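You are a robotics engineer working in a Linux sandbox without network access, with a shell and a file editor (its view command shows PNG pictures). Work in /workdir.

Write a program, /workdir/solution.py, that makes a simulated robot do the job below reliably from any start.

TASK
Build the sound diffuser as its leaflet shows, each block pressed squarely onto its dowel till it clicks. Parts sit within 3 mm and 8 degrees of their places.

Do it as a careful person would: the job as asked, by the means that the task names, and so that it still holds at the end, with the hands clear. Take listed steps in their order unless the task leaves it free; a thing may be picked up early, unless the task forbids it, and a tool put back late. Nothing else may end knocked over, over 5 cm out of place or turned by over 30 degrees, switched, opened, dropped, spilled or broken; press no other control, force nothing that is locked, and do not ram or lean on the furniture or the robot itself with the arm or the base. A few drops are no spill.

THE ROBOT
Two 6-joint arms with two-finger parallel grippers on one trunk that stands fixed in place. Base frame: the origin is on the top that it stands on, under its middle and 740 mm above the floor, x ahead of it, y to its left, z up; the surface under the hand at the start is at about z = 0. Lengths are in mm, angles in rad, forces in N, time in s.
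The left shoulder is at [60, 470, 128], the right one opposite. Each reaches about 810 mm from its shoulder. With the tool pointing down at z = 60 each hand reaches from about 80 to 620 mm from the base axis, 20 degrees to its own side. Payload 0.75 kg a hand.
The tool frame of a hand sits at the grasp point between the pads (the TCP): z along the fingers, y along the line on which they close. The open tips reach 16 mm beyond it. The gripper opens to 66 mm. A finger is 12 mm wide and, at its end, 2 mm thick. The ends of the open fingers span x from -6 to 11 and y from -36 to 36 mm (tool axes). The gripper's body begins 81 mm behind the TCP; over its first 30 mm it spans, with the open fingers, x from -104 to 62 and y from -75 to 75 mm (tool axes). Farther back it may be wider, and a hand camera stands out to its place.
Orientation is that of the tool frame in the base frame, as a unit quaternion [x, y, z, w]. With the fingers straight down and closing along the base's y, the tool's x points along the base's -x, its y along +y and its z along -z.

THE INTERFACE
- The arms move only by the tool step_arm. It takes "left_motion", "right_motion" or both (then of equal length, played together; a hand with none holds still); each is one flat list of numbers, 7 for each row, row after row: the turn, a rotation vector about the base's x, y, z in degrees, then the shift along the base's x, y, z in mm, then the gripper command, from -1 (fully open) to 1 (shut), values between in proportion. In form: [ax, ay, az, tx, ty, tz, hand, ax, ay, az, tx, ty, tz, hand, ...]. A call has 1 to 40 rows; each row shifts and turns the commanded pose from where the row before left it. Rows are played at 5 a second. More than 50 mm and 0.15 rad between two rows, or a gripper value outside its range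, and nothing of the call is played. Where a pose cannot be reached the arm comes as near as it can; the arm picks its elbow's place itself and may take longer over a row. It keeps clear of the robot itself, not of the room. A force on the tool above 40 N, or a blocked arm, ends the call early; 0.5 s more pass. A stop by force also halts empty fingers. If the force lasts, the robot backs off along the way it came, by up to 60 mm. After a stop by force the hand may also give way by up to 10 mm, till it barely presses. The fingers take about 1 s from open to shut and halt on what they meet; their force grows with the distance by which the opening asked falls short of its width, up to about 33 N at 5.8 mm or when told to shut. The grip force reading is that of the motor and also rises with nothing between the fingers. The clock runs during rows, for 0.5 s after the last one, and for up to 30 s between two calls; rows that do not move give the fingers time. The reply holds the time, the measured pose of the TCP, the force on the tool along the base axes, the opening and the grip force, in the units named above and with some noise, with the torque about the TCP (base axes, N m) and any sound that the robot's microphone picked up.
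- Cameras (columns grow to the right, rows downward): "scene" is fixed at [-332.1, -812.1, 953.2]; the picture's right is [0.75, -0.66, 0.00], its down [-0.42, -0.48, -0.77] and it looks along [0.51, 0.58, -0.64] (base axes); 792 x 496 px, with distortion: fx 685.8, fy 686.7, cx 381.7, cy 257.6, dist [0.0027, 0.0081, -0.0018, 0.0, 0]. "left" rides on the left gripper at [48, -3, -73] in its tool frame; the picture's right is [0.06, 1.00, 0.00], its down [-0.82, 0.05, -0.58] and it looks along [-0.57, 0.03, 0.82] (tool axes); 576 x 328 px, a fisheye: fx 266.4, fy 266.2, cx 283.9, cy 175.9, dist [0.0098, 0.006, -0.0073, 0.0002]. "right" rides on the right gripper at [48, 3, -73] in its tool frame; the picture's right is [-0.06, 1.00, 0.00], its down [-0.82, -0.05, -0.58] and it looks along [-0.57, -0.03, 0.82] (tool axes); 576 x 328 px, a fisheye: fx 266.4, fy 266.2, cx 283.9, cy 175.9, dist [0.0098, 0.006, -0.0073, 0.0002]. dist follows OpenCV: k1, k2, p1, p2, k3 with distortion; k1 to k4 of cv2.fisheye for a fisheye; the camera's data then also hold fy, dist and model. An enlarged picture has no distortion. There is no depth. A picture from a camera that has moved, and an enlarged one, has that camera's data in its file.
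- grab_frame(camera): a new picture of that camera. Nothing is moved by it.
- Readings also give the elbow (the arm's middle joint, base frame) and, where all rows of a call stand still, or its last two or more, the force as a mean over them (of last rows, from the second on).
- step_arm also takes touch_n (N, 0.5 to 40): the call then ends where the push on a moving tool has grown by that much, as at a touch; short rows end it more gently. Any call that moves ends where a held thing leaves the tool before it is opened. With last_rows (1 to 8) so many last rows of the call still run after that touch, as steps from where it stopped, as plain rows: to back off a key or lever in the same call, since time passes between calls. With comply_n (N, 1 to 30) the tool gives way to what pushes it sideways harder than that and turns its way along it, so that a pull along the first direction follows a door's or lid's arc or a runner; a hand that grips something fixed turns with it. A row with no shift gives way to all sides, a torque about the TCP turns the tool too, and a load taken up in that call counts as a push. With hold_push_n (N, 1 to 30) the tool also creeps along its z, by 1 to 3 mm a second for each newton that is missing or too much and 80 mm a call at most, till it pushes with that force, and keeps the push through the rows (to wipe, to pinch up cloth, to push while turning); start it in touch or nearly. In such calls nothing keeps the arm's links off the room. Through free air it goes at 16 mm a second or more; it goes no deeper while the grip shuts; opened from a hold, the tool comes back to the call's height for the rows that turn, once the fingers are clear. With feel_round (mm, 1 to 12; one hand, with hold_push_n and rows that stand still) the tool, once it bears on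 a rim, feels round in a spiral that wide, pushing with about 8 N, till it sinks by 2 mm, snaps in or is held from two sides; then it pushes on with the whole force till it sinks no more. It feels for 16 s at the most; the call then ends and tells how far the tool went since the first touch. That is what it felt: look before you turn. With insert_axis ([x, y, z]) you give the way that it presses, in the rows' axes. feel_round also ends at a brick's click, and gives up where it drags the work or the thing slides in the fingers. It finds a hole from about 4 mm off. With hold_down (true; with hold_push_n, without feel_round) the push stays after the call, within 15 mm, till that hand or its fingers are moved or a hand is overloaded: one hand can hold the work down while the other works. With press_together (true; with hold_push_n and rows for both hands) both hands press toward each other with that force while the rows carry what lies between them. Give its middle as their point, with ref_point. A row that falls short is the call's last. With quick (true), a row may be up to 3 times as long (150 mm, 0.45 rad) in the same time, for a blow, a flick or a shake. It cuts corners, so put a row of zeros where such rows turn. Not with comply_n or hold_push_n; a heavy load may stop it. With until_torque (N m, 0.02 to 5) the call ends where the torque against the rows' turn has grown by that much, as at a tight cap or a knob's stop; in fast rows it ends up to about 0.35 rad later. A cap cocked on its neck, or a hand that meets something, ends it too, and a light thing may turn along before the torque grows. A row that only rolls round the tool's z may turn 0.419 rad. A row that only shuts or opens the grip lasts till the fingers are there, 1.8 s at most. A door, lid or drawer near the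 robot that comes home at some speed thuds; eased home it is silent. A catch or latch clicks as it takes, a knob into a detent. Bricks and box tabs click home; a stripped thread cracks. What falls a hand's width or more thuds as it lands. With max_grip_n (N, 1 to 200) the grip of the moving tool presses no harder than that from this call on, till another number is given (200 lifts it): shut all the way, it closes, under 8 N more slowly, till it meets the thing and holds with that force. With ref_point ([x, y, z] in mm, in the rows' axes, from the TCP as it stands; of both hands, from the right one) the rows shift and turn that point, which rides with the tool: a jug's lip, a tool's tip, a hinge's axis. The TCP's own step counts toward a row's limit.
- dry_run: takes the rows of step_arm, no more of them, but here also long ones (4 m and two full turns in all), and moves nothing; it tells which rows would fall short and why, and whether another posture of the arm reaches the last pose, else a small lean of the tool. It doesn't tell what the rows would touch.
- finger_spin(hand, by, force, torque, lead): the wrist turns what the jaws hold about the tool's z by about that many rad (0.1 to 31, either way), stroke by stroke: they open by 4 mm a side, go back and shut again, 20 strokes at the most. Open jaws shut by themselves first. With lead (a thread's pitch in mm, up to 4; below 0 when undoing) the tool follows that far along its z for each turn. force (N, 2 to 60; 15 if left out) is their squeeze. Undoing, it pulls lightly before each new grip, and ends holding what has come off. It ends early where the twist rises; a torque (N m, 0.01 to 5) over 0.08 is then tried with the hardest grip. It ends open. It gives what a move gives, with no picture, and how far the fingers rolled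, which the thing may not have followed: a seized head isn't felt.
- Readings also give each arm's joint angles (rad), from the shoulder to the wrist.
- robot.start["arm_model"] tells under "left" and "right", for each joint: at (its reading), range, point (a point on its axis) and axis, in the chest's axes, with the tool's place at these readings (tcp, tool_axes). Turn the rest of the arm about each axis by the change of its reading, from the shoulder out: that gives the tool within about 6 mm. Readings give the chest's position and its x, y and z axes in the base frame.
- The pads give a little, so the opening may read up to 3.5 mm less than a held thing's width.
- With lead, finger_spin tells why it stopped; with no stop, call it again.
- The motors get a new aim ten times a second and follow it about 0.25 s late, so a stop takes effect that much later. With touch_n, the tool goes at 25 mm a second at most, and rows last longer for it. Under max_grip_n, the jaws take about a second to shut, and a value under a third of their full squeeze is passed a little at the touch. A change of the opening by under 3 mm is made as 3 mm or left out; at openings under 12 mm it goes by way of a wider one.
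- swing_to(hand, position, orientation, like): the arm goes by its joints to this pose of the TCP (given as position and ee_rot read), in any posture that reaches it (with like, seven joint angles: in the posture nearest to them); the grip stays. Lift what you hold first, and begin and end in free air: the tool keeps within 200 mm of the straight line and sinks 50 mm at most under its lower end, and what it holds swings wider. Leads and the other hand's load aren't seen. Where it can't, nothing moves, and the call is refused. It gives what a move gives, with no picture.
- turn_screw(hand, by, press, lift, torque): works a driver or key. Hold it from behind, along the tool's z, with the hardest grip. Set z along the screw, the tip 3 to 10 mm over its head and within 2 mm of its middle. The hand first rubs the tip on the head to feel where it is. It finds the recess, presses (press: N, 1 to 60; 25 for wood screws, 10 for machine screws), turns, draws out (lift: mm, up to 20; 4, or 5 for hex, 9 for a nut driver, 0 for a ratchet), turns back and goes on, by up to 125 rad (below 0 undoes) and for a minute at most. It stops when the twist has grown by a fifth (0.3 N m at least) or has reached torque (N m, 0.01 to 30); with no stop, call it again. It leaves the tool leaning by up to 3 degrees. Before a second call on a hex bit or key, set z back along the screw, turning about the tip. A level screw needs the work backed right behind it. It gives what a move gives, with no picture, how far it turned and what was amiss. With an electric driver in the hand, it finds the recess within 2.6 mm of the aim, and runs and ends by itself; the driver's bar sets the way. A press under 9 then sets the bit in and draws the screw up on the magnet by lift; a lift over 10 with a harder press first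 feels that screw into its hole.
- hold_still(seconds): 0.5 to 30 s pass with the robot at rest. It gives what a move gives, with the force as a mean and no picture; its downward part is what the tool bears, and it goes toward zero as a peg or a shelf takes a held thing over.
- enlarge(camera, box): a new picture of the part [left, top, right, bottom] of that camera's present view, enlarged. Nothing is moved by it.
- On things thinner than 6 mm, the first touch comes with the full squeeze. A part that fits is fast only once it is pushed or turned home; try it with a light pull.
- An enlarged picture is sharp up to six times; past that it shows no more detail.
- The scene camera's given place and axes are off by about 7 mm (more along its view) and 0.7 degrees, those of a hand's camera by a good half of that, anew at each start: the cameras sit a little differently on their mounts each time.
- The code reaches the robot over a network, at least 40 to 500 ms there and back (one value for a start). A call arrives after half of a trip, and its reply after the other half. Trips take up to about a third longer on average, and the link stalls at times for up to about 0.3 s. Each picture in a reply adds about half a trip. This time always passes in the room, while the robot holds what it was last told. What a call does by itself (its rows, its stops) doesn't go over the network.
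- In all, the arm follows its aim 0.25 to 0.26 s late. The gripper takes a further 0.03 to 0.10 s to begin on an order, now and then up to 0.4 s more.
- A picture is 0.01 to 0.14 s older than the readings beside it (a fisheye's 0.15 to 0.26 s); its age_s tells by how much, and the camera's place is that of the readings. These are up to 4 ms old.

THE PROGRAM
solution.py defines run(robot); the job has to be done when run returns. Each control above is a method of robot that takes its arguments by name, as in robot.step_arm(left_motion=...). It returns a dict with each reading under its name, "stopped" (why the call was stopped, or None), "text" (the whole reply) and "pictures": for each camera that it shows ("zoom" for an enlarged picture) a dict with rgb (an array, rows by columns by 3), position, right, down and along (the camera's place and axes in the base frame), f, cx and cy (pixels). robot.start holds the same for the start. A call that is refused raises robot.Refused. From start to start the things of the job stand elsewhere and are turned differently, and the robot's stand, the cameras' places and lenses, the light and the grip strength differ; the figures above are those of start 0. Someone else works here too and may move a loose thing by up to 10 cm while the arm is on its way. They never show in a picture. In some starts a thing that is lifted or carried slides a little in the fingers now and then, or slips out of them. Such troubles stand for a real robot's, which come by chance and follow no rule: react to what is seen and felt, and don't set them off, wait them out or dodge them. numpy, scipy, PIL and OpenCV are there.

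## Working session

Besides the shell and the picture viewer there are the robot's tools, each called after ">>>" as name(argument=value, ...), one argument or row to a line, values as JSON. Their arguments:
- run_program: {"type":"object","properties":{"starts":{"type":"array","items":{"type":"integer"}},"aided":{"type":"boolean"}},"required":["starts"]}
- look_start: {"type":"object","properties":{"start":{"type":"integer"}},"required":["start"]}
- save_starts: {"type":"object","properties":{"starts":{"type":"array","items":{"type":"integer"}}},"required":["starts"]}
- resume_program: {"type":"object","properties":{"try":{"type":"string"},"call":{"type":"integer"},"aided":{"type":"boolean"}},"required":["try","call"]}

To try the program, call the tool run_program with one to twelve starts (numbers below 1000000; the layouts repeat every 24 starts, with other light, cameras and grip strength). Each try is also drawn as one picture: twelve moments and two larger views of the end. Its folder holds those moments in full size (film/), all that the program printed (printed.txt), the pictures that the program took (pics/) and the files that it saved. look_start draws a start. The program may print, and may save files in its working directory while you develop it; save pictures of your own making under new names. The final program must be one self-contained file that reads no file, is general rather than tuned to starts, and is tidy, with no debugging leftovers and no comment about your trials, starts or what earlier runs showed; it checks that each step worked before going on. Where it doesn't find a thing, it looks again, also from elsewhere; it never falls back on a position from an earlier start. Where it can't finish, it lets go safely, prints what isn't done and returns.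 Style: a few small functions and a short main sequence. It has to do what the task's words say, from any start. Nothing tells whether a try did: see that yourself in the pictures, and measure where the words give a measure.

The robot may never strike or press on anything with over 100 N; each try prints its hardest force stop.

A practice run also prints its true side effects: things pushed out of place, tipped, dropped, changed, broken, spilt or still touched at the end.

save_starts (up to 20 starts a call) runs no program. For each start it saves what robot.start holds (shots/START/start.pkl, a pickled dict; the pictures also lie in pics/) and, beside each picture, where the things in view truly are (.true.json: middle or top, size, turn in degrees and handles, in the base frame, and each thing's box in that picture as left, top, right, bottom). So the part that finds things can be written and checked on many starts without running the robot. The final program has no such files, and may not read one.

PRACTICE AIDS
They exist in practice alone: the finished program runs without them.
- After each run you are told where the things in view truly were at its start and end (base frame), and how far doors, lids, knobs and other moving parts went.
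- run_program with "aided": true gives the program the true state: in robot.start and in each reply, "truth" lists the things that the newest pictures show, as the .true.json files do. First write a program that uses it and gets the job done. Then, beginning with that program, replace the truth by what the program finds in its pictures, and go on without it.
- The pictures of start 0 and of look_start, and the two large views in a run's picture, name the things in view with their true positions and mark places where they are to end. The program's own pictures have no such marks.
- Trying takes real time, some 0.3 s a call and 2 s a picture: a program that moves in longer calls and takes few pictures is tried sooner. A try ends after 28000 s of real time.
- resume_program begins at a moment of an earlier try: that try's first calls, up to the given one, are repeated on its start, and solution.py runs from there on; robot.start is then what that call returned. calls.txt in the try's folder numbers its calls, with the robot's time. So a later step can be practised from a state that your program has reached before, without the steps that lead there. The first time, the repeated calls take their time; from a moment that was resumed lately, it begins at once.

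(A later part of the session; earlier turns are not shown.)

View /tmp/a.png

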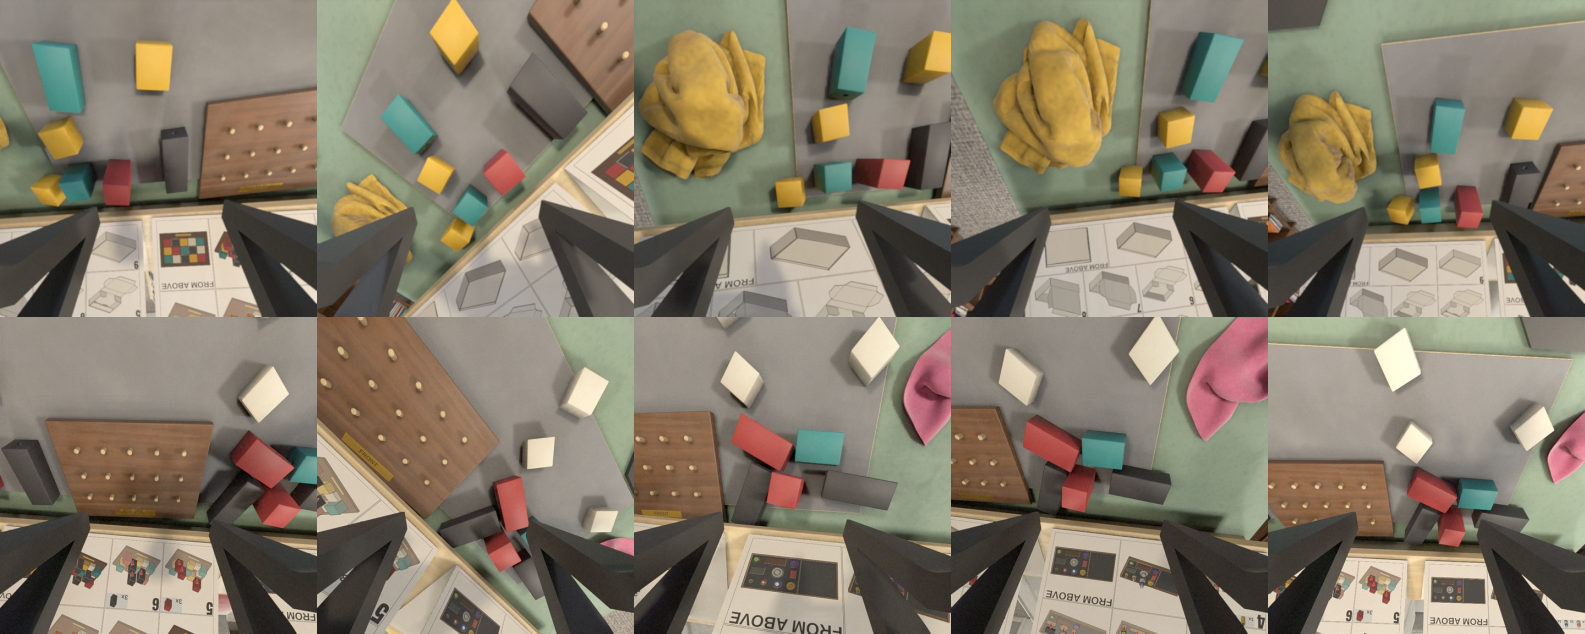

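```bash
cd /workdir && ls && wc -l src/*.py && cat build.sh && cat solution.py
```

```text
__pycache__
build.sh
cal1.py
cal2.py
cal3.py
cal4.py
cal5.py
dev.py
draw.py
exp.py
geo.py
kin.py
pics
plot.py
runs
shots
show.py
sol.py
solution.py
src
start0
t1.py
t2.py
t3.py
tab.py
v1.py
v2.py
v3.py
  118 src/a_geo.py
  148 src/b_arm.py
  151 src/c_view.py
  107 src/d_panel.py
   46 src/e_blocks.py
  114 src/f_world.py
   58 src/g_survey.py
  742 total
#!/bin/bash
cat src/[a-z]_*.py > sol.py
import sys; sys.path.insert(0,'/workdir')
from sol import *; import dev,pickle,draw
np.set_printoptions(suppress=True,linewidth=200,precision=1)
def run(robot):
    robot=dev.Rec(robot); sc=Scene(robot); S=[]; ims=[]
    arm=sc.arms[1]; use(sc,arm); learn_arm(sc,arm,S)
    pickle.dump((sc.panel,[a.error for a in sc.arms]),open('cal.pkl','wb'))
    sc.obstacles=lambda but=(): np.array([TRUNK,box((-200,-1000,-100),(900,1000,62)),box((380,150,0),(520,340,120))])
    def say(tag):
        r=arm.reply; extra=[l for l in r['text'].split('\n') if not l.startswith(('left_','right_','chest','time','left joints'))]
        hole=apply(inv(sc.panel),apply(arm.pose@arm.grasp,[0,0,-b.length/2]))-DOWELS[d]
        print(robot.n,tag,'hole',hole,'F',arm.force,'gap',arm.opening,r['left_grasp_force'],r['stopped'],extra)
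    whites=sorted([t for t in robot.start['truth'] if 'white' in t['name']],key=lambda t:t['centre'][1])
    for t,d,off in zip(whites,(11,5,13),((0,0),(2.5,0),(0,4))):
        b=Block('white',frame(rot(Z*t['yaw']*DEG),t['centre']),True)
        v=look_from(sc,arm,b.place+(-60,0,200),b.place,apply(b.solid,CORNERS*1.6))
        print('fit',fit_resting(b,[v],[],10),b.place-t['centre'])
        im=draw.img(v); draw.wire(im,v,b.solid); ims.append(im)
        yaw=(np.arctan2(b.pose[1,0],b.pose[0,0])+np.pi/4)%(np.pi/2)-np.pi/4
        G=frame(upright(yaw),b.place+Z*(15+16-18))
        travel(sc,arm,arm.solve(shift(Z*50)@G)[0]); arm.settle(shift(Z*50)@G); arm.line(G,15); print('settle',arm.settle(G))
        arm.grasp=inv(arm.pose)@b.pose; arm.fingers(0); arm.held=b; say('grip')
        arm.line(shift(Z*90)@G)
        arm.grasp[1,3]=0; g0=arm.grasp.copy()
        v=look(arm,apply(v.tool*0+arm.pose@arm.grasp@b.shape,CORNERS*1.2)); print('held',fit_held(arm,v),between(g0,arm.grasp)*[57,57,57,1,1,1])
        im=draw.img(v); draw.wire(im,v,v.tool@arm.grasp@b.shape); ims.append(im)
        seat=sc.panel@shift(DOWELS[d]+Z*(15-DOWEL_HEIGHT)+[*off,0])
        Ts=[seat@frame(rot(Z*k*np.pi/2))@inv(arm.grasp) for k in range(4)]
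        T=max(Ts,key=lambda T:-T[0,0]); hole=apply(arm.grasp,[0,0,-15])
        travel(sc,arm,arm.solve(shift(Z*60)@T)[0]); arm.line(shift(Z*20)@T,15); print('settle',arm.settle(shift(Z*20)@T,.5,hole,8)); say('above')
        v=look(arm); im=draw.img(v); draw.wire(im,v,v.tool@arm.grasp@b.shape); draw.dots(im,v,apply(sc.panel,DOWELS)); draw.wire(im,v,sc.panel@BOARD); ims.append(im)
        for i in range(13):
            arm.follow([arm.solve(shift(Z*-3)@arm.pose)[0]]) if i==0 else arm.play([[0,0,0,0,0,-3],[0]*6])
            say('down')
            if arm.reply['stopped'] or 'click' in arm.reply['text']: break
        arm.fingers(60); arm.held=None; say('open'); arm.line(shift(Z*70)@arm.pose); arm.fingers(66)
        v=look(arm); b.pose=seat@shift([-off[0],-off[1],0]); im=draw.img(v); draw.wire(im,v,b.solid); ims.append(im); draw.sheet([cv2.resize(i,(400,400),interpolation=cv2.INTER_AREA) for i in ims],4,'s.png')
```

```bash
cd /workdir && cat src/a_geo.py src/b_arm.py
```

```text
"""Builds the sound diffuser: fifteen blocks pressed onto the dowels of a panel."""
import itertools
from dataclasses import dataclass

import cv2
import numpy as np
from scipy.ndimage import gaussian_filter1d, maximum_filter
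from scipy.optimize import least_squares
from scipy.spatial.transform import Rotation

# The leaflet: its view from above, with the FRONT label below the last row, and its steps.
PLAN = ["red yellow black white teal", "white black teal red yellow", "teal white yellow black red"]
LENGTH = {"white": 30.0, "yellow": 50.0, "teal": 70.0, "red": 90.0, "black": 110.0}
SIDE, PITCH = 44.0, 46.0

# The panel's frame lies on the tip of its middle dowel, with y toward the back.
DOWELS = np.array([[(i - 2) * PITCH, (1 - j) * PITCH, 0.0] for j in range(3) for i in range(5)])
COLOURS = " ".join(PLAN).split()
DOWEL_HEIGHT, MAT = 14.5, 9.0
X, Y, Z = np.eye(3)
DEG = np.pi / 180


class Trouble(Exception):
    """A step did not work."""


# ---------------------------------------------------------------- geometry

def rot(vector):
    return Rotation.from_rotvec(np.array(vector, float)).as_matrix()


def rotvec(matrix):
    return Rotation.from_matrix(matrix).as_rotvec()


def frame(turn=np.eye(3), place=(0, 0, 0)):
    turn, place = np.asarray(turn, float), np.asarray(place, float)
    pose = np.zeros(np.broadcast_shapes(turn.shape[:-2], place.shape[:-1]) + (4, 4))
    pose[..., :3, :3], pose[..., :3, 3], pose[..., 3, 3] = turn, place, 1
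    return pose


def shift(by):
    return frame(place=by)


def apply(pose, points):
    return np.asarray(points, float) @ pose[:3, :3].T + pose[:3, 3]


def nudge(pose, step):
    """The pose turned about its own origin by step[:3] and shifted by step[3:]."""
    return frame(rot(step[:3]) @ pose[:3, :3], pose[:3, 3] + step[3:])


def between(a, b):
    """The step with which nudge takes pose a to pose b."""
    return np.r_[rotvec(b[:3, :3] @ a[:3, :3].T), b[:3, 3] - a[:3, 3]]


def angle_about(axis, u, v):
    return np.arctan2(np.cross(u, v) @ axis, np.sum(u * v, -1) - (u @ axis) * (v @ axis))


inv, norm = np.linalg.inv, np.linalg.norm


def box(low, high):
    """A box is the map of the cube [-1, 1]^3 onto it, so that poses apply to it by @."""
    low, high = np.array(low, float), np.array(high, float)
    return frame(np.diag(np.abs(high - low) / 2), (low + high) / 2)


def gaps(first, second):
    """The distance (negative: overlap) along the best parting axis, for each pair of boxes."""
    a, b = first[..., :, None, :3, :], second[:, :3, :]
    ua, ub = (np.swapaxes(m[..., :3] / norm(m[..., :3], axis=-2, keepdims=True), -1, -2) for m in (a, b))
    ua, ub = np.broadcast_arrays(ua, ub)
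    crossed = np.cross(ua[..., :, None, :], ub[..., None, :, :]).reshape(ua.shape[:-2] + (9, 3))
    axes = np.concatenate([ua, ub, crossed], -2)
    size = norm(axes, axis=-1)
    gap = (np.abs(axes @ (a[..., 3:] - b[..., 3:]))[..., 0]
           - np.abs(axes @ a[..., :3]).sum(-1) - np.abs(axes @ b[..., :3]).sum(-1))
    return np.where(size > 1e-3, gap / np.maximum(size, 1e-3), -np.inf).max(-1)


def hidden(eye, points, boxes):
    """Which of the points lie in or behind one of the boxes, seen from the eye."""
    result = np.zeros(len(points), bool)
    for back in inv(np.reshape(boxes, (-1, 4, 4))):
        start = apply(back, eye)
        ray = apply(back, points) - start + 1e-12
        low, high = (-1 - start) / ray, (1 - start) / ray
        enter, leave = np.minimum(low, high).max(1), np.maximum(low, high).min(1)
        result |= (enter < leave) & (enter < 1) & (leave > 0)
    return result


# Slices of a finger: z from, z to, x from, x to, thickness.
FINGER = [(16.5, 11, -5, 10, 4), (11, 5, -7, 11, 6), (5, -5, -11, 14, 10), (-5, -20, -17, 17, 14),
          (-20, -38, -25, 22, 18), (-38, -72, -30, 28, 20)]
HAND = [box((-22, -77, -101), (28, 77, -70)), box((20, -11, -96), (63, 11, -76)),
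        box((-118, -27, -138), (-66, 27, -83)), box((-70, -20, -132), (-20, 20, -100)),
        box((-36, -26, -138), (25, 26, -80)), box((-36, -36, -228), (36, 36, -130))]


def gripper(opening):
    """The boxes of a hand in its tool frame, the fingers first."""
    return np.array([box((x0, s * opening / 2, z0), (x1, s * (opening / 2 + thick), z1))
                     for z0, z1, x0, x1, thick in FINGER for s in (-1, 1)] + HAND)


def upright(yaw, pitch=0.0, roll=0.0):
    """The tool pointing down, turned about the vertical, then about its own y and x."""
    return rot(Z * yaw) @ np.diag([-1.0, 1, -1]) @ rot(Y * pitch) @ rot(X * roll)


# ---------------------------------------------------------------- arms

JOINTS = [0, 1, 3, 4, 5, 6]
PLAY = np.array([4.8, 10.5, 3.5, 1.3, 2.5, 2.5]) * 1e-3     # half the dead band of each joint, rad
SAG = np.array([0, 0.055, 0.01, 0.17, 0.17, 0]) * 1e-3      # rad for each mm of the hand's lever


class Arm:
    """One arm. Poses and joint angles are true ones; `error` tells how the readings differ."""

    def __init__(self, robot, side):
        self.robot, self.side = robot, side
        self.sign = 1 if side == "left" else -1
        model, chest = robot.start["arm_model"][side], np.array(robot.start["chest position"], float)
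        self.at, self.range = np.array(model["at"])[JOINTS], np.array(model["range"])[JOINTS]
        self.point, axis = np.array(model["point"])[JOINTS] + chest, np.array(model["axis"])[JOINTS]
        self.axis = axis / norm(axis, axis=1, keepdims=True)
        self.tool = frame(rot(rotvec(np.array(model["tool_axes"]).T)), np.array(model["tcp"]) + chest)
        self.error = np.zeros(18)       # joint offsets, joint gains, turn and shift of the camera
        self.lag = np.zeros(6)          # where each joint stands in its dead band, -1 to 1
        self.grip = -1.0
        self.held = None
        self.read(robot.start)
        self.mount = inv(self.pose) @ View(robot.start["pictures"][side]).told

    def links(self, q):
        """For rows of joint angles, the motion of each link from the model's posture."""
        q = np.atleast_2d(q)
        turns = rot((self.axis * (q - self.at)[..., None]).reshape(-1, 3)).reshape(len(q), 6, 3, 3)
        steps = frame(turns, self.point - np.einsum("njab,jb->nja", turns, self.point))
        return np.stack(list(itertools.accumulate(steps.swapaxes(0, 1), np.matmul)), 1)

    def forward(self, q):
        return (self.links(q)[:, 5] @ self.tool).reshape(np.shape(q)[:-1] + (4, 4))

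    def jacobian(self, q, tool_point=(0, 0, 0)):
        links = self.links(q)[0]
        axes = np.einsum("jab,jb->ja", links[:, :3, :3], self.axis)
        points = np.einsum("jab,jb->ja", links[:, :3, :3], self.point) + links[:, :3, 3]
        return np.c_[axes, np.cross(axes, apply(links[5] @ self.tool, tool_point) - points)].T

    def solve(self, poses):
        """The joint angles for tool poses, and by how much they keep off limits and singularities."""
        motion = np.reshape(poses, (-1, 4, 4)) @ inv(self.tool)
        a, (shoulder, elbow, wrist) = self.axis, self.point[[1, 2, 4]]
        aim = motion[:, :3, :3] @ wrist + motion[:, :3, 3] - shoulder
        upper, fore = elbow - shoulder, wrist - elbow
        bend = np.arccos(np.clip((np.sum(aim ** 2, 1) - upper @ upper - fore @ fore)
                                 / (2 * norm(upper) * norm(fore)), -1, 1))
        d = np.zeros((len(aim), 6))
        about = lambda j: rot(a[j] * d[:, j:j + 1])
        d[:, 0] = angle_about(a[0], wrist - shoulder, aim)
        d[:, 2] = bend - angle_about(a[2], upper, fore)
        d[:, 1] = angle_about(a[1], upper + about(2) @ fore, np.einsum("nab,na->nb", about(0), aim))
        rest = (about(0) @ about(1) @ about(2)).swapaxes(1, 2) @ motion[:, :3, :3]
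        flex = np.arccos(np.clip(rest @ a[5] @ a[3], -1, 1))
        d[:, 4] = flex - np.arccos(a[3] @ a[5])
        d[:, 3] = angle_about(a[3], about(4) @ a[5], rest @ a[5])
        d[:, 5] = angle_about(a[5], a[4], (about(3) @ about(4)).swapaxes(1, 2) @ rest @ a[4])
        q = (self.at + d + np.pi) % (2 * np.pi) - np.pi
        spare = np.c_[q - self.range[:, 0] - 0.1, self.range[:, 1] - q - 0.1, bend - 0.25, flex - 0.3,
                      2.0 - np.abs(q[:, 3])].min(1)
        return (q, spare) if np.ndim(poses) > 2 else (q[0], spare[0])

    def read(self, reply):
        """Takes the joint angles from a reply, sharpened by its finer reading of the tool's place."""
        side = self.side
        q = np.array(reply[side + "_joint angles"])[JOINTS]
        told = frame(Rotation.from_quat(reply[side + "_ee_rot"]).as_matrix(), reply[side + "_position"])
        weight = np.repeat([1, 0.006], 3)
        self.motors = q + np.linalg.lstsq(np.r_[self.jacobian(q) * weight[:, None], np.eye(6)],
                                          np.r_[between(self.forward(q), told) * weight, np.zeros(6)], rcond=None)[0]
        self.opening = reply[side + "_finger_gap"]
        self.force = np.array(reply[side + "_ft_force"])
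        self.reply = reply

    def corrected(self, motors, error=None):
        error = self.error if error is None else error
        return motors + error[:6] + error[6:12] * (motors - self.at)

    @property
    def q(self):
        return self.corrected(self.motors)

    @property
    def pose(self):
        return self.forward(self.q)

    def aim(self, q, lag):
        """The pose to command so that the arm, with its sag and friction, comes to rest at q."""
        lever = -self.jacobian(q, (0, 0, -130))[5]
        return self.forward(q + self.motors - self.q - SAG * lever + PLAY * lag)

    def follow(self, path, rest=1, **options):
        """Plays one row for each posture of the path, then some that stand still."""
        rows, q, last = [], self.q, self.aim(self.q, self.lag)
        for step in path:
            self.lag = np.where(np.abs(step - q) > 4e-4, np.sign(step - q), self.lag)
            q, pose = step, self.aim(step, self.lag)
            row, last = between(last, pose), pose
            parts = int(max(norm(row[:3]) / 0.148, norm(row[3:]) / 49)) + 1
            rows += [[*row[:3] / DEG / parts, *row[3:] / parts]] * parts
        return self.play(rows + [[0] * 6] * rest, **options)

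    def play(self, rows, **options):
        for first in range(0, len(rows), 40):
            motion = [float(v) for row in rows[first:first + 40] for v in (*row, self.grip)]
            self.read(self.robot.step_arm(**{self.side + "_motion": motion}, **options))
            if self.reply["stopped"]:
                break
        return self.reply["stopped"]

    def swing_path(self, start, end, pace=40.0):
        """Postures along the straight way in joint space, easing in and out."""
        poses = self.forward(np.linspace(start, end, 13))
        steps = np.array([between(a, b) for a, b in zip(poses, poses[1:])])
        count = int(12 * 1.2 * max(norm(steps[:, 3:], axis=1).max() / pace, norm(steps[:, :3], axis=1).max() / 0.14)) + 1
        t = np.arange(1, count + 1)[:, None] / count
        return start + (end - start) * (t - 0.06 * np.sin(2 * np.pi * t))

    def line_path(self, start, end, pace):
        step = between(start, end)
        count = int(max(norm(step[3:]) / pace, norm(step[:3]) / 0.08)) + 1
        q, spare = self.solve(np.array([nudge(start, step * i / count) for i in range(1, count + 1)]))
        if spare.min() < -0.09:
            raise Trouble("the arm cannot reach that far")
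        return q

    def line(self, pose, pace=20.0, **options):
        return self.follow(self.line_path(self.pose, pose, pace), **options)

    def miss(self, pose, point=(0, 0, 0)):
        """How far a point of the tool is off sideways, with some weight on height and turn."""
        step = between(self.pose @ shift(point), pose @ shift(point))
        return max(norm(step[3:5]), abs(step[5]) / 2, norm(step[:3]) / DEG)

    def settle(self, pose, within=1.0, point=(0, 0, 0), tries=5):
        for _ in range(tries):
            if self.miss(pose, point) < within:
                break
            self.follow([self.solve(pose)[0]])
        return self.miss(pose, point)

    def fingers(self, opening, **options):
        self.grip = float(np.clip(1 - opening / 33, -1, 1))
        self.play([[0] * 6] * 2, **options)
```

```bash
cd /workdir && cat src/c_view.py src/d_panel.py src/e_blocks.py
```

```text
# ---------------------------------------------------------------- pictures

class View:
    """An enlarged, and so undistorted, picture with the true pose of its camera."""

    def __init__(self, picture, arm=None):
        self.arm, self.f, self.centre = arm, picture["f"], np.array([picture["cx"], picture["cy"]])
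        self.rgb = np.asarray(picture["rgb"], np.float32)
        self.log = np.log(cv2.GaussianBlur(self.rgb, (0, 0), 0.7) + 12)
        axes = np.array([picture["right"], picture["down"], picture["along"]]).T
        self.pose = self.told = frame(rot(rotvec(axes)), picture["position"])
        self.hand = np.zeros((0, 4, 4))
        if arm:
            self.motors, self.opening = arm.motors, arm.opening
            self.mount = inv(arm.forward(arm.motors)) @ self.told
            self.update()

    def update(self):
        """Applies the arm's present calibration."""
        self.tool = self.arm.forward(self.arm.corrected(self.motors))
        self.pose = self.tool @ nudge(self.mount, self.arm.error[12:])
        self.hand = self.tool @ gripper(self.opening)[:2 * len(FINGER) + 1]
        self.hand[:, :3, :3] *= 1 + 1.5 / norm(self.hand[:, :3, :3], axis=1, keepdims=True)

    @property
    def eye(self):
        return self.pose[:3, 3]

    def pixels(self, points, pose=None):
        local = apply(inv(self.pose if pose is None else pose), points)
        return self.f * local[..., :2] / np.maximum(local[..., 2:], 1) + self.centre

    def sees(self, points, boxes=(), margin=3):
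        pixels = self.pixels(points)
        inside = np.all((pixels > margin) & (pixels < np.array(self.rgb.shape[1::-1]) - 1 - margin), -1)
        inside[inside] = ~hidden(self.eye, points[inside], [*self.hand, *boxes])
        return inside

    def sample(self, pixels, image=None):
        image = self.log if image is None else image
        flat = np.asarray(pixels, np.float32).reshape(-1, pixels.shape[-2], 2)
        values = cv2.remap(image, flat, None, cv2.INTER_LINEAR, borderMode=cv2.BORDER_REPLICATE)
        return values.reshape(pixels.shape[:-1] + image.shape[2:])


def look(arm, points=None, pad=12):
    """An enlarged picture by the hand's camera of the part of its view in which the points lie."""
    lens = arm.robot.start["pictures"][arm.side]
    size = np.array(lens["rgb"].shape[1::-1])
    low, high = size * (0.22, 0), size * (0.78, 0.62)
    if points is not None:
        local = apply(inv(arm.pose @ arm.mount), np.reshape(points, (-1, 3)))
        across = norm(local[:, :2], axis=1, keepdims=True) + 1e-9
        pixels = lens["f"] * local[:, :2] / across * np.arctan2(across, local[:, 2:]) + (lens["cx"], lens["cy"])
        low = np.clip(pixels.min(0) - pad, size * (0.12, 0), size * (0.88, 1) - 50)
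        high = np.clip(pixels.max(0) + pad, low + 50, size * (0.88, 1))
    reply = arm.robot.enlarge(camera=arm.side, box=[int(v) for v in (*low, *high)])
    return View(reply["pictures"]["zoom"], arm)


CORNERS = np.array(list(itertools.product((-1.0, 1.0), repeat=3)))


def outline(view, shape, others=(), step=3.0):
    """Points on the edges of a box that the view shows, and the direction of the edge at each."""
    eye, points, along = apply(inv(shape), view.eye), [], []
    for k in range(3):
        i, j = (k + 1) % 3, (k + 2) % 3
        length = norm(shape[:3, k])
        for si, sj in itertools.product((-1, 1), repeat=2):
            if eye[i] * si > 1.05 or eye[j] * sj > 1.05:
                edge = np.zeros((max(int(2 * length / step), 2), 3))
                edge[:, k] = np.linspace(-1, 1, len(edge)) * max(1 - 3 / length, 0.3)
                edge[:, i], edge[:, j] = si, sj
                points.append(apply(shape, edge))
                along.append(np.tile(shape[:3, k] / length, (len(edge), 1)))
    points, along = np.concatenate(points), np.concatenate(along)
    toward = view.eye - points
    seen = view.sees(points + 1.5 * toward / norm(toward, axis=1, keepdims=True), others)
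    return points[seen], along[seen]


class Edges:
    """How strong an edge the pictures show at each offset across points of a model's edges.

    Steps of the model are given in the axes of the frame `pivot`, and turn about its origin."""

    def __init__(self, sightings, pivot, reach):
        self.offsets = np.arange(-reach, reach + 0.01, 0.25)        # mm at the point's distance
        strength, slopes = [np.zeros((0, len(self.offsets)))], [np.zeros((0, 6))]
        for view, points, along in sightings:
            if len(points):
                ray = points - view.eye
                normal = np.cross(along, ray)
                normal /= norm(normal, axis=1, keepdims=True) + 1e-9
                strength.append(self.profiles(view, points, along, normal))
                slopes.append(np.c_[np.cross(points - pivot[:3, 3], normal) @ pivot[:3, :3], normal @ pivot[:3, :3]])
        self.strength, self.slopes = np.concatenate(strength), np.concatenate(slopes)

    def profiles(self, view, points, along, normal):
        places = points[:, None] + normal[:, None] * self.offsets[:, None]
        pixels = view.pixels(places)
        across = view.pixels(points + normal * 0.5) - view.pixels(points - normal * 0.5)
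        across = across[:, None] / (norm(across, axis=1)[:, None, None] + 1e-9)
        lengthwise = (view.pixels(points + along * 0.5) - view.pixels(points - along * 0.5))[:, None]
        change = sum(view.sample(pixels + across + t * lengthwise) - view.sample(pixels - across + t * lengthwise)
                     for t in (-1.2, 0, 1.2)) / 3
        grey = change.mean(-1, keepdims=True)
        size = np.sqrt(grey[..., 0] ** 2 + 2 * np.mean((change - grey) ** 2, -1))
        return size / (size + 0.12)

    def score(self, steps, blur=0.5):
        strength = gaussian_filter1d(self.strength, blur * 4, axis=1, mode="nearest")
        index = np.rint((steps @ self.slopes.T - self.offsets[0]) * 4).astype(int)
        return strength[np.arange(len(strength)), np.clip(index, 0, len(self.offsets) - 1)].mean(-1)

    def refine(self, step, spread, start=np.zeros(6)):
        """Weighted least squares on the nearest strong edges; `spread` is the prior about `start`."""
        for width in (1.2, 0.8, 0.8, 0.6, 0.6, 0.6):
            near = np.exp(-0.5 * ((self.offsets - (self.slopes @ step)[:, None]) / width) ** 2)
            pull = self.strength ** 4 * near
            peak = pull.argmax(1)
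            close = self.strength ** 4 * np.exp(-0.5 * ((self.offsets - self.offsets[peak, None]) / 0.7) ** 2)
            found = close @ self.offsets / (close.sum(1) + 1e-12)
            weight = np.minimum(self.strength[np.arange(len(peak)), peak] / 0.4, 1) ** 2
            weight = weight / (1 + ((found - self.slopes @ step) / (0.6 * width)) ** 2) ** 2
            normal = self.slopes.T @ (self.slopes * weight[:, None]) + np.diag(1 / spread ** 2)
            step = np.linalg.solve(normal, self.slopes.T @ (weight * found) + start / spread ** 2)
        return step, weight


def steps_over(**ranges):
    """All combinations of the given turns (rx, ry, rz) and shifts (x, y, z), as steps for nudge."""
    return np.array(list(itertools.product(*(ranges.get(name, [0.0]) for name in ("rx", "ry", "rz", "x", "y", "z")))))


def fit_edges(sight, pose, axes, search, spread, reach):
    """Moves a model onto the edges in the pictures. `sight(pose)` lists (view, points, directions).

    Returns the pose and the share of the model's edge points that lie on an edge."""
    for first in (True, False):
        pivot = frame(axes, pose[:3, 3])
        edges = Edges(sight(pose), pivot, reach if first else 2.5)
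        if len(edges.slopes) < 12:
            return pose, 0.0
        step = search[edges.score(search).argmax()] if first else np.zeros(6)
        step, weight = edges.refine(step, np.array(spread), step if first else np.zeros(6))
        pose = pivot @ nudge(np.eye(4), step) @ inv(pivot) @ pose
    return pose, float(weight.mean())


# ---------------------------------------------------------------- the panel

BOARD = box((-135, -103, -30), (135, 87, -DOWEL_HEIGHT))
LABEL = np.array([[x, y, -DOWEL_HEIGHT] for x in range(-36, 37, 6) for y in (-95, -85)], float)
CIRCLE = np.array([[np.cos(a), np.sin(a), 0] for a in np.arange(32) * np.pi / 16])


def plane(low, high, height, step):
    """Level points in rows (y) and columns (x)."""
    x, y = np.meshgrid(np.arange(low[0], high[0], step), np.arange(low[1], high[1], step))
    return np.stack([x, y, np.full(x.shape, height)], -1).astype(float)


def bright_spots(view, around, reach):
    """The places of small light things on brown ground, taken to lie as high as the dowel tips."""
    points = plane(around - reach, around + reach, MAT + 31, 1.0)
    image = view.sample(view.pixels(points))
    ground = cv2.GaussianBlur(cv2.morphologyEx(image, cv2.MORPH_OPEN, np.ones((15, 15))), (0, 0), 4)
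    spots = cv2.GaussianBlur(np.clip(image - ground, 0, 0.5)[..., 1], (0, 0), 2)
    found = points[(spots == maximum_filter(spots, 15)) & (spots > 0.12) & (ground[..., 0] - ground[..., 1] > 0.08)]
    return found[view.sees(found)]


def fit_points(view, pose, points, pixels, scale):
    def residuals(step):
        return (view.pixels(apply(nudge(pose, step), points)) - pixels).ravel()
    fit = least_squares(residuals, np.zeros(6), x_scale=[0.01] * 3 + [1] * 3, loss="soft_l1", f_scale=scale)
    return nudge(pose, fit.x), norm(fit.fun.reshape(-1, 2), axis=1)


def dowel_pixels(view, panel):
    """The pixel of each dowel's tip, sought near where it should be, and whether it is clearly there."""
    near = plane((-2.4, -2.4), (2.5, 2.5), 0.0, 0.15).reshape(-1, 3)
    pixels, clear = [], []
    for dowel in DOWELS:
        inner, outer = (view.sample(view.pixels(apply(panel, dowel + near[:, None] + CIRCLE * r - 1.5 * Z)))[..., 1]
                        for r in (3.4, 4.6))
        contrast = np.clip(inner - outer, -0.1, 0.5).mean(1)
        weight = np.clip(contrast - contrast.max() + 0.02, 0, None)
        pixels.append(view.pixels(apply(panel, dowel + weight @ near / weight.sum())))
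        clear.append(contrast.max() > 0.12)
    return np.array(pixels), np.array(clear) & view.sees(apply(panel, DOWELS))


def find_dowels(view, around, reach):
    """The bare panel's pose (but for a half turn), its dowels' pixels, and which of them show."""
    spots = bright_spots(view, np.array(around[:2]), reach)
    guesses = [frame(rot(Z * np.arctan2(b[1] - a[1], b[0] - a[0]) + Z * turn), a) @ shift(-dowel)
               for a, b in itertools.combinations(spots, 2) if abs(norm(a - b) - PITCH) < 8
               for turn in (0, np.pi / 2) for dowel in DOWELS[6:9]]

    def nearest(pose):
        distance = norm(apply(pose, DOWELS)[:, None] - spots, axis=2)
        return distance.argmin(1), distance.min(1)

    for panel in sorted(guesses, key=lambda pose: np.minimum(nearest(pose)[1], 15).sum())[:6]:
        index, distance = nearest(panel)
        matched = distance < 15
        if matched.sum() < 13:
            continue
        panel, _ = fit_points(view, panel, DOWELS[matched], view.pixels(spots[index[matched]]), 1.0)
        for _ in range(2):
            pixels, clear = dowel_pixels(view, panel)
            if clear.sum() >= 13:
                panel, off = fit_points(view, panel, DOWELS[clear], pixels[clear], 0.3)
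                clear[clear] = off < 1.0
        if clear.sum() >= 13 and panel[2, 2] > 0.97:
            return panel, pixels, clear
    return None


def label_lead(view, panel):
    """How much more the strip for the FRONT label stands out than the same strip at the back."""
    def yellowness(turn):
        points = apply(panel @ frame(rot(Z * turn)), np.r_[LABEL, LABEL + 95 * X, LABEL - 95 * X])
        colour = np.where(view.sees(points)[:, None], view.sample(view.pixels(points)), np.nan)
        strip, wood = np.split(2 * colour[:, 1] - colour[:, 0] - colour[:, 2], [len(LABEL)])
        return np.nanmedian(strip) - np.nanmedian(wood) if min(np.isfinite(strip).sum(), np.isfinite(wood).sum()) > 8 else 0
    return yellowness(0) - yellowness(np.pi)


def calibrate(arms, panel, sightings):
    """Fits the arms' errors and the panel's pose to the dowels' pixels in all views so far."""
    spread = np.r_[[0.03] * 6, [0.004] * 6, [0.008] * 3, [6.0] * 3]
    level = frame(rot(Z * np.arctan2(panel[1, 0], panel[0, 0])), (*panel[:2, 3], MAT + 31))
    scale = np.r_[0.01, 0.01, 0.3, 50, 50, 1.5, spread, spread]

    def residuals(x):
        values, result = x * scale, [x]
        points = apply(nudge(level, values[:6]), DOWELS)
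        for arm, error in zip(arms, values[6:].reshape(2, -1)):
            mine = [s for s in sightings if s[0].arm is arm]
            if mine:
                tools = arm.forward(arm.corrected(np.array([s[0].motors for s in mine]), error))
                for tool, (view, pixels, clear) in zip(tools, mine):
                    off = (view.pixels(points, tool @ nudge(view.mount, error[12:])) - pixels)[clear] / view.f
                    result += [off.mean(0) / 0.001, (off - off.mean(0)).ravel() / 0.0008]
        return np.concatenate(result)

    start = np.r_[np.zeros(6), arms[0].error, arms[1].error] / scale
    fit = least_squares(residuals, start, method="lm")
    values = fit.x * scale
    for arm, error in zip(arms, values[6:].reshape(2, -1)):
        arm.error = error
    return nudge(level, values[:6]), float(np.sqrt(np.mean(fit.fun ** 2)))


# ---------------------------------------------------------------- blocks

@dataclass(eq=False)
class Block:
    colour: str
    pose: np.ndarray            # at its middle, z along its length and, if `sure`, away from its hole
    sure: bool = False
    dowel: int = None

    @property
    def length(self):
        return LENGTH[self.colour]

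    @property
    def shape(self):
        return frame(np.diag([SIDE, SIDE, self.length]) / 2)

    @property
    def solid(self):
        return self.pose @ self.shape

    @property
    def place(self):
        return self.pose[:3, 3]


def span(reach, step):
    return np.arange(-reach, reach + step / 2, step)


def fit_resting(block, views, others, reach=5.0):
    search = steps_over(x=span(reach, 1), y=span(reach, 1), rz=span(6, 2) * DEG)
    block.pose, quality = fit_edges(lambda pose: [(v, *outline(v, pose @ block.shape, others)) for v in views],
                                    block.pose, np.eye(3), search, [0.01, 0.01, 0.2, 20, 20, 1], reach + 4)
    return quality


def fit_held(arm, view):
    """Measures how the block sits in the fingers."""
    search = steps_over(x=span(6, 1), y=span(1.5, 0.75), z=span(8, 1), ry=span(8, 1) * DEG)
    pose, quality = fit_edges(lambda pose: [(view, *outline(view, pose @ arm.held.shape, step=1.5))],
                              view.tool @ arm.grasp, view.tool[:3, :3], search, [0.01, 0.1, 0.01, 9, 1, 9], 12)
    arm.grasp = inv(view.tool) @ pose
    return quality
```

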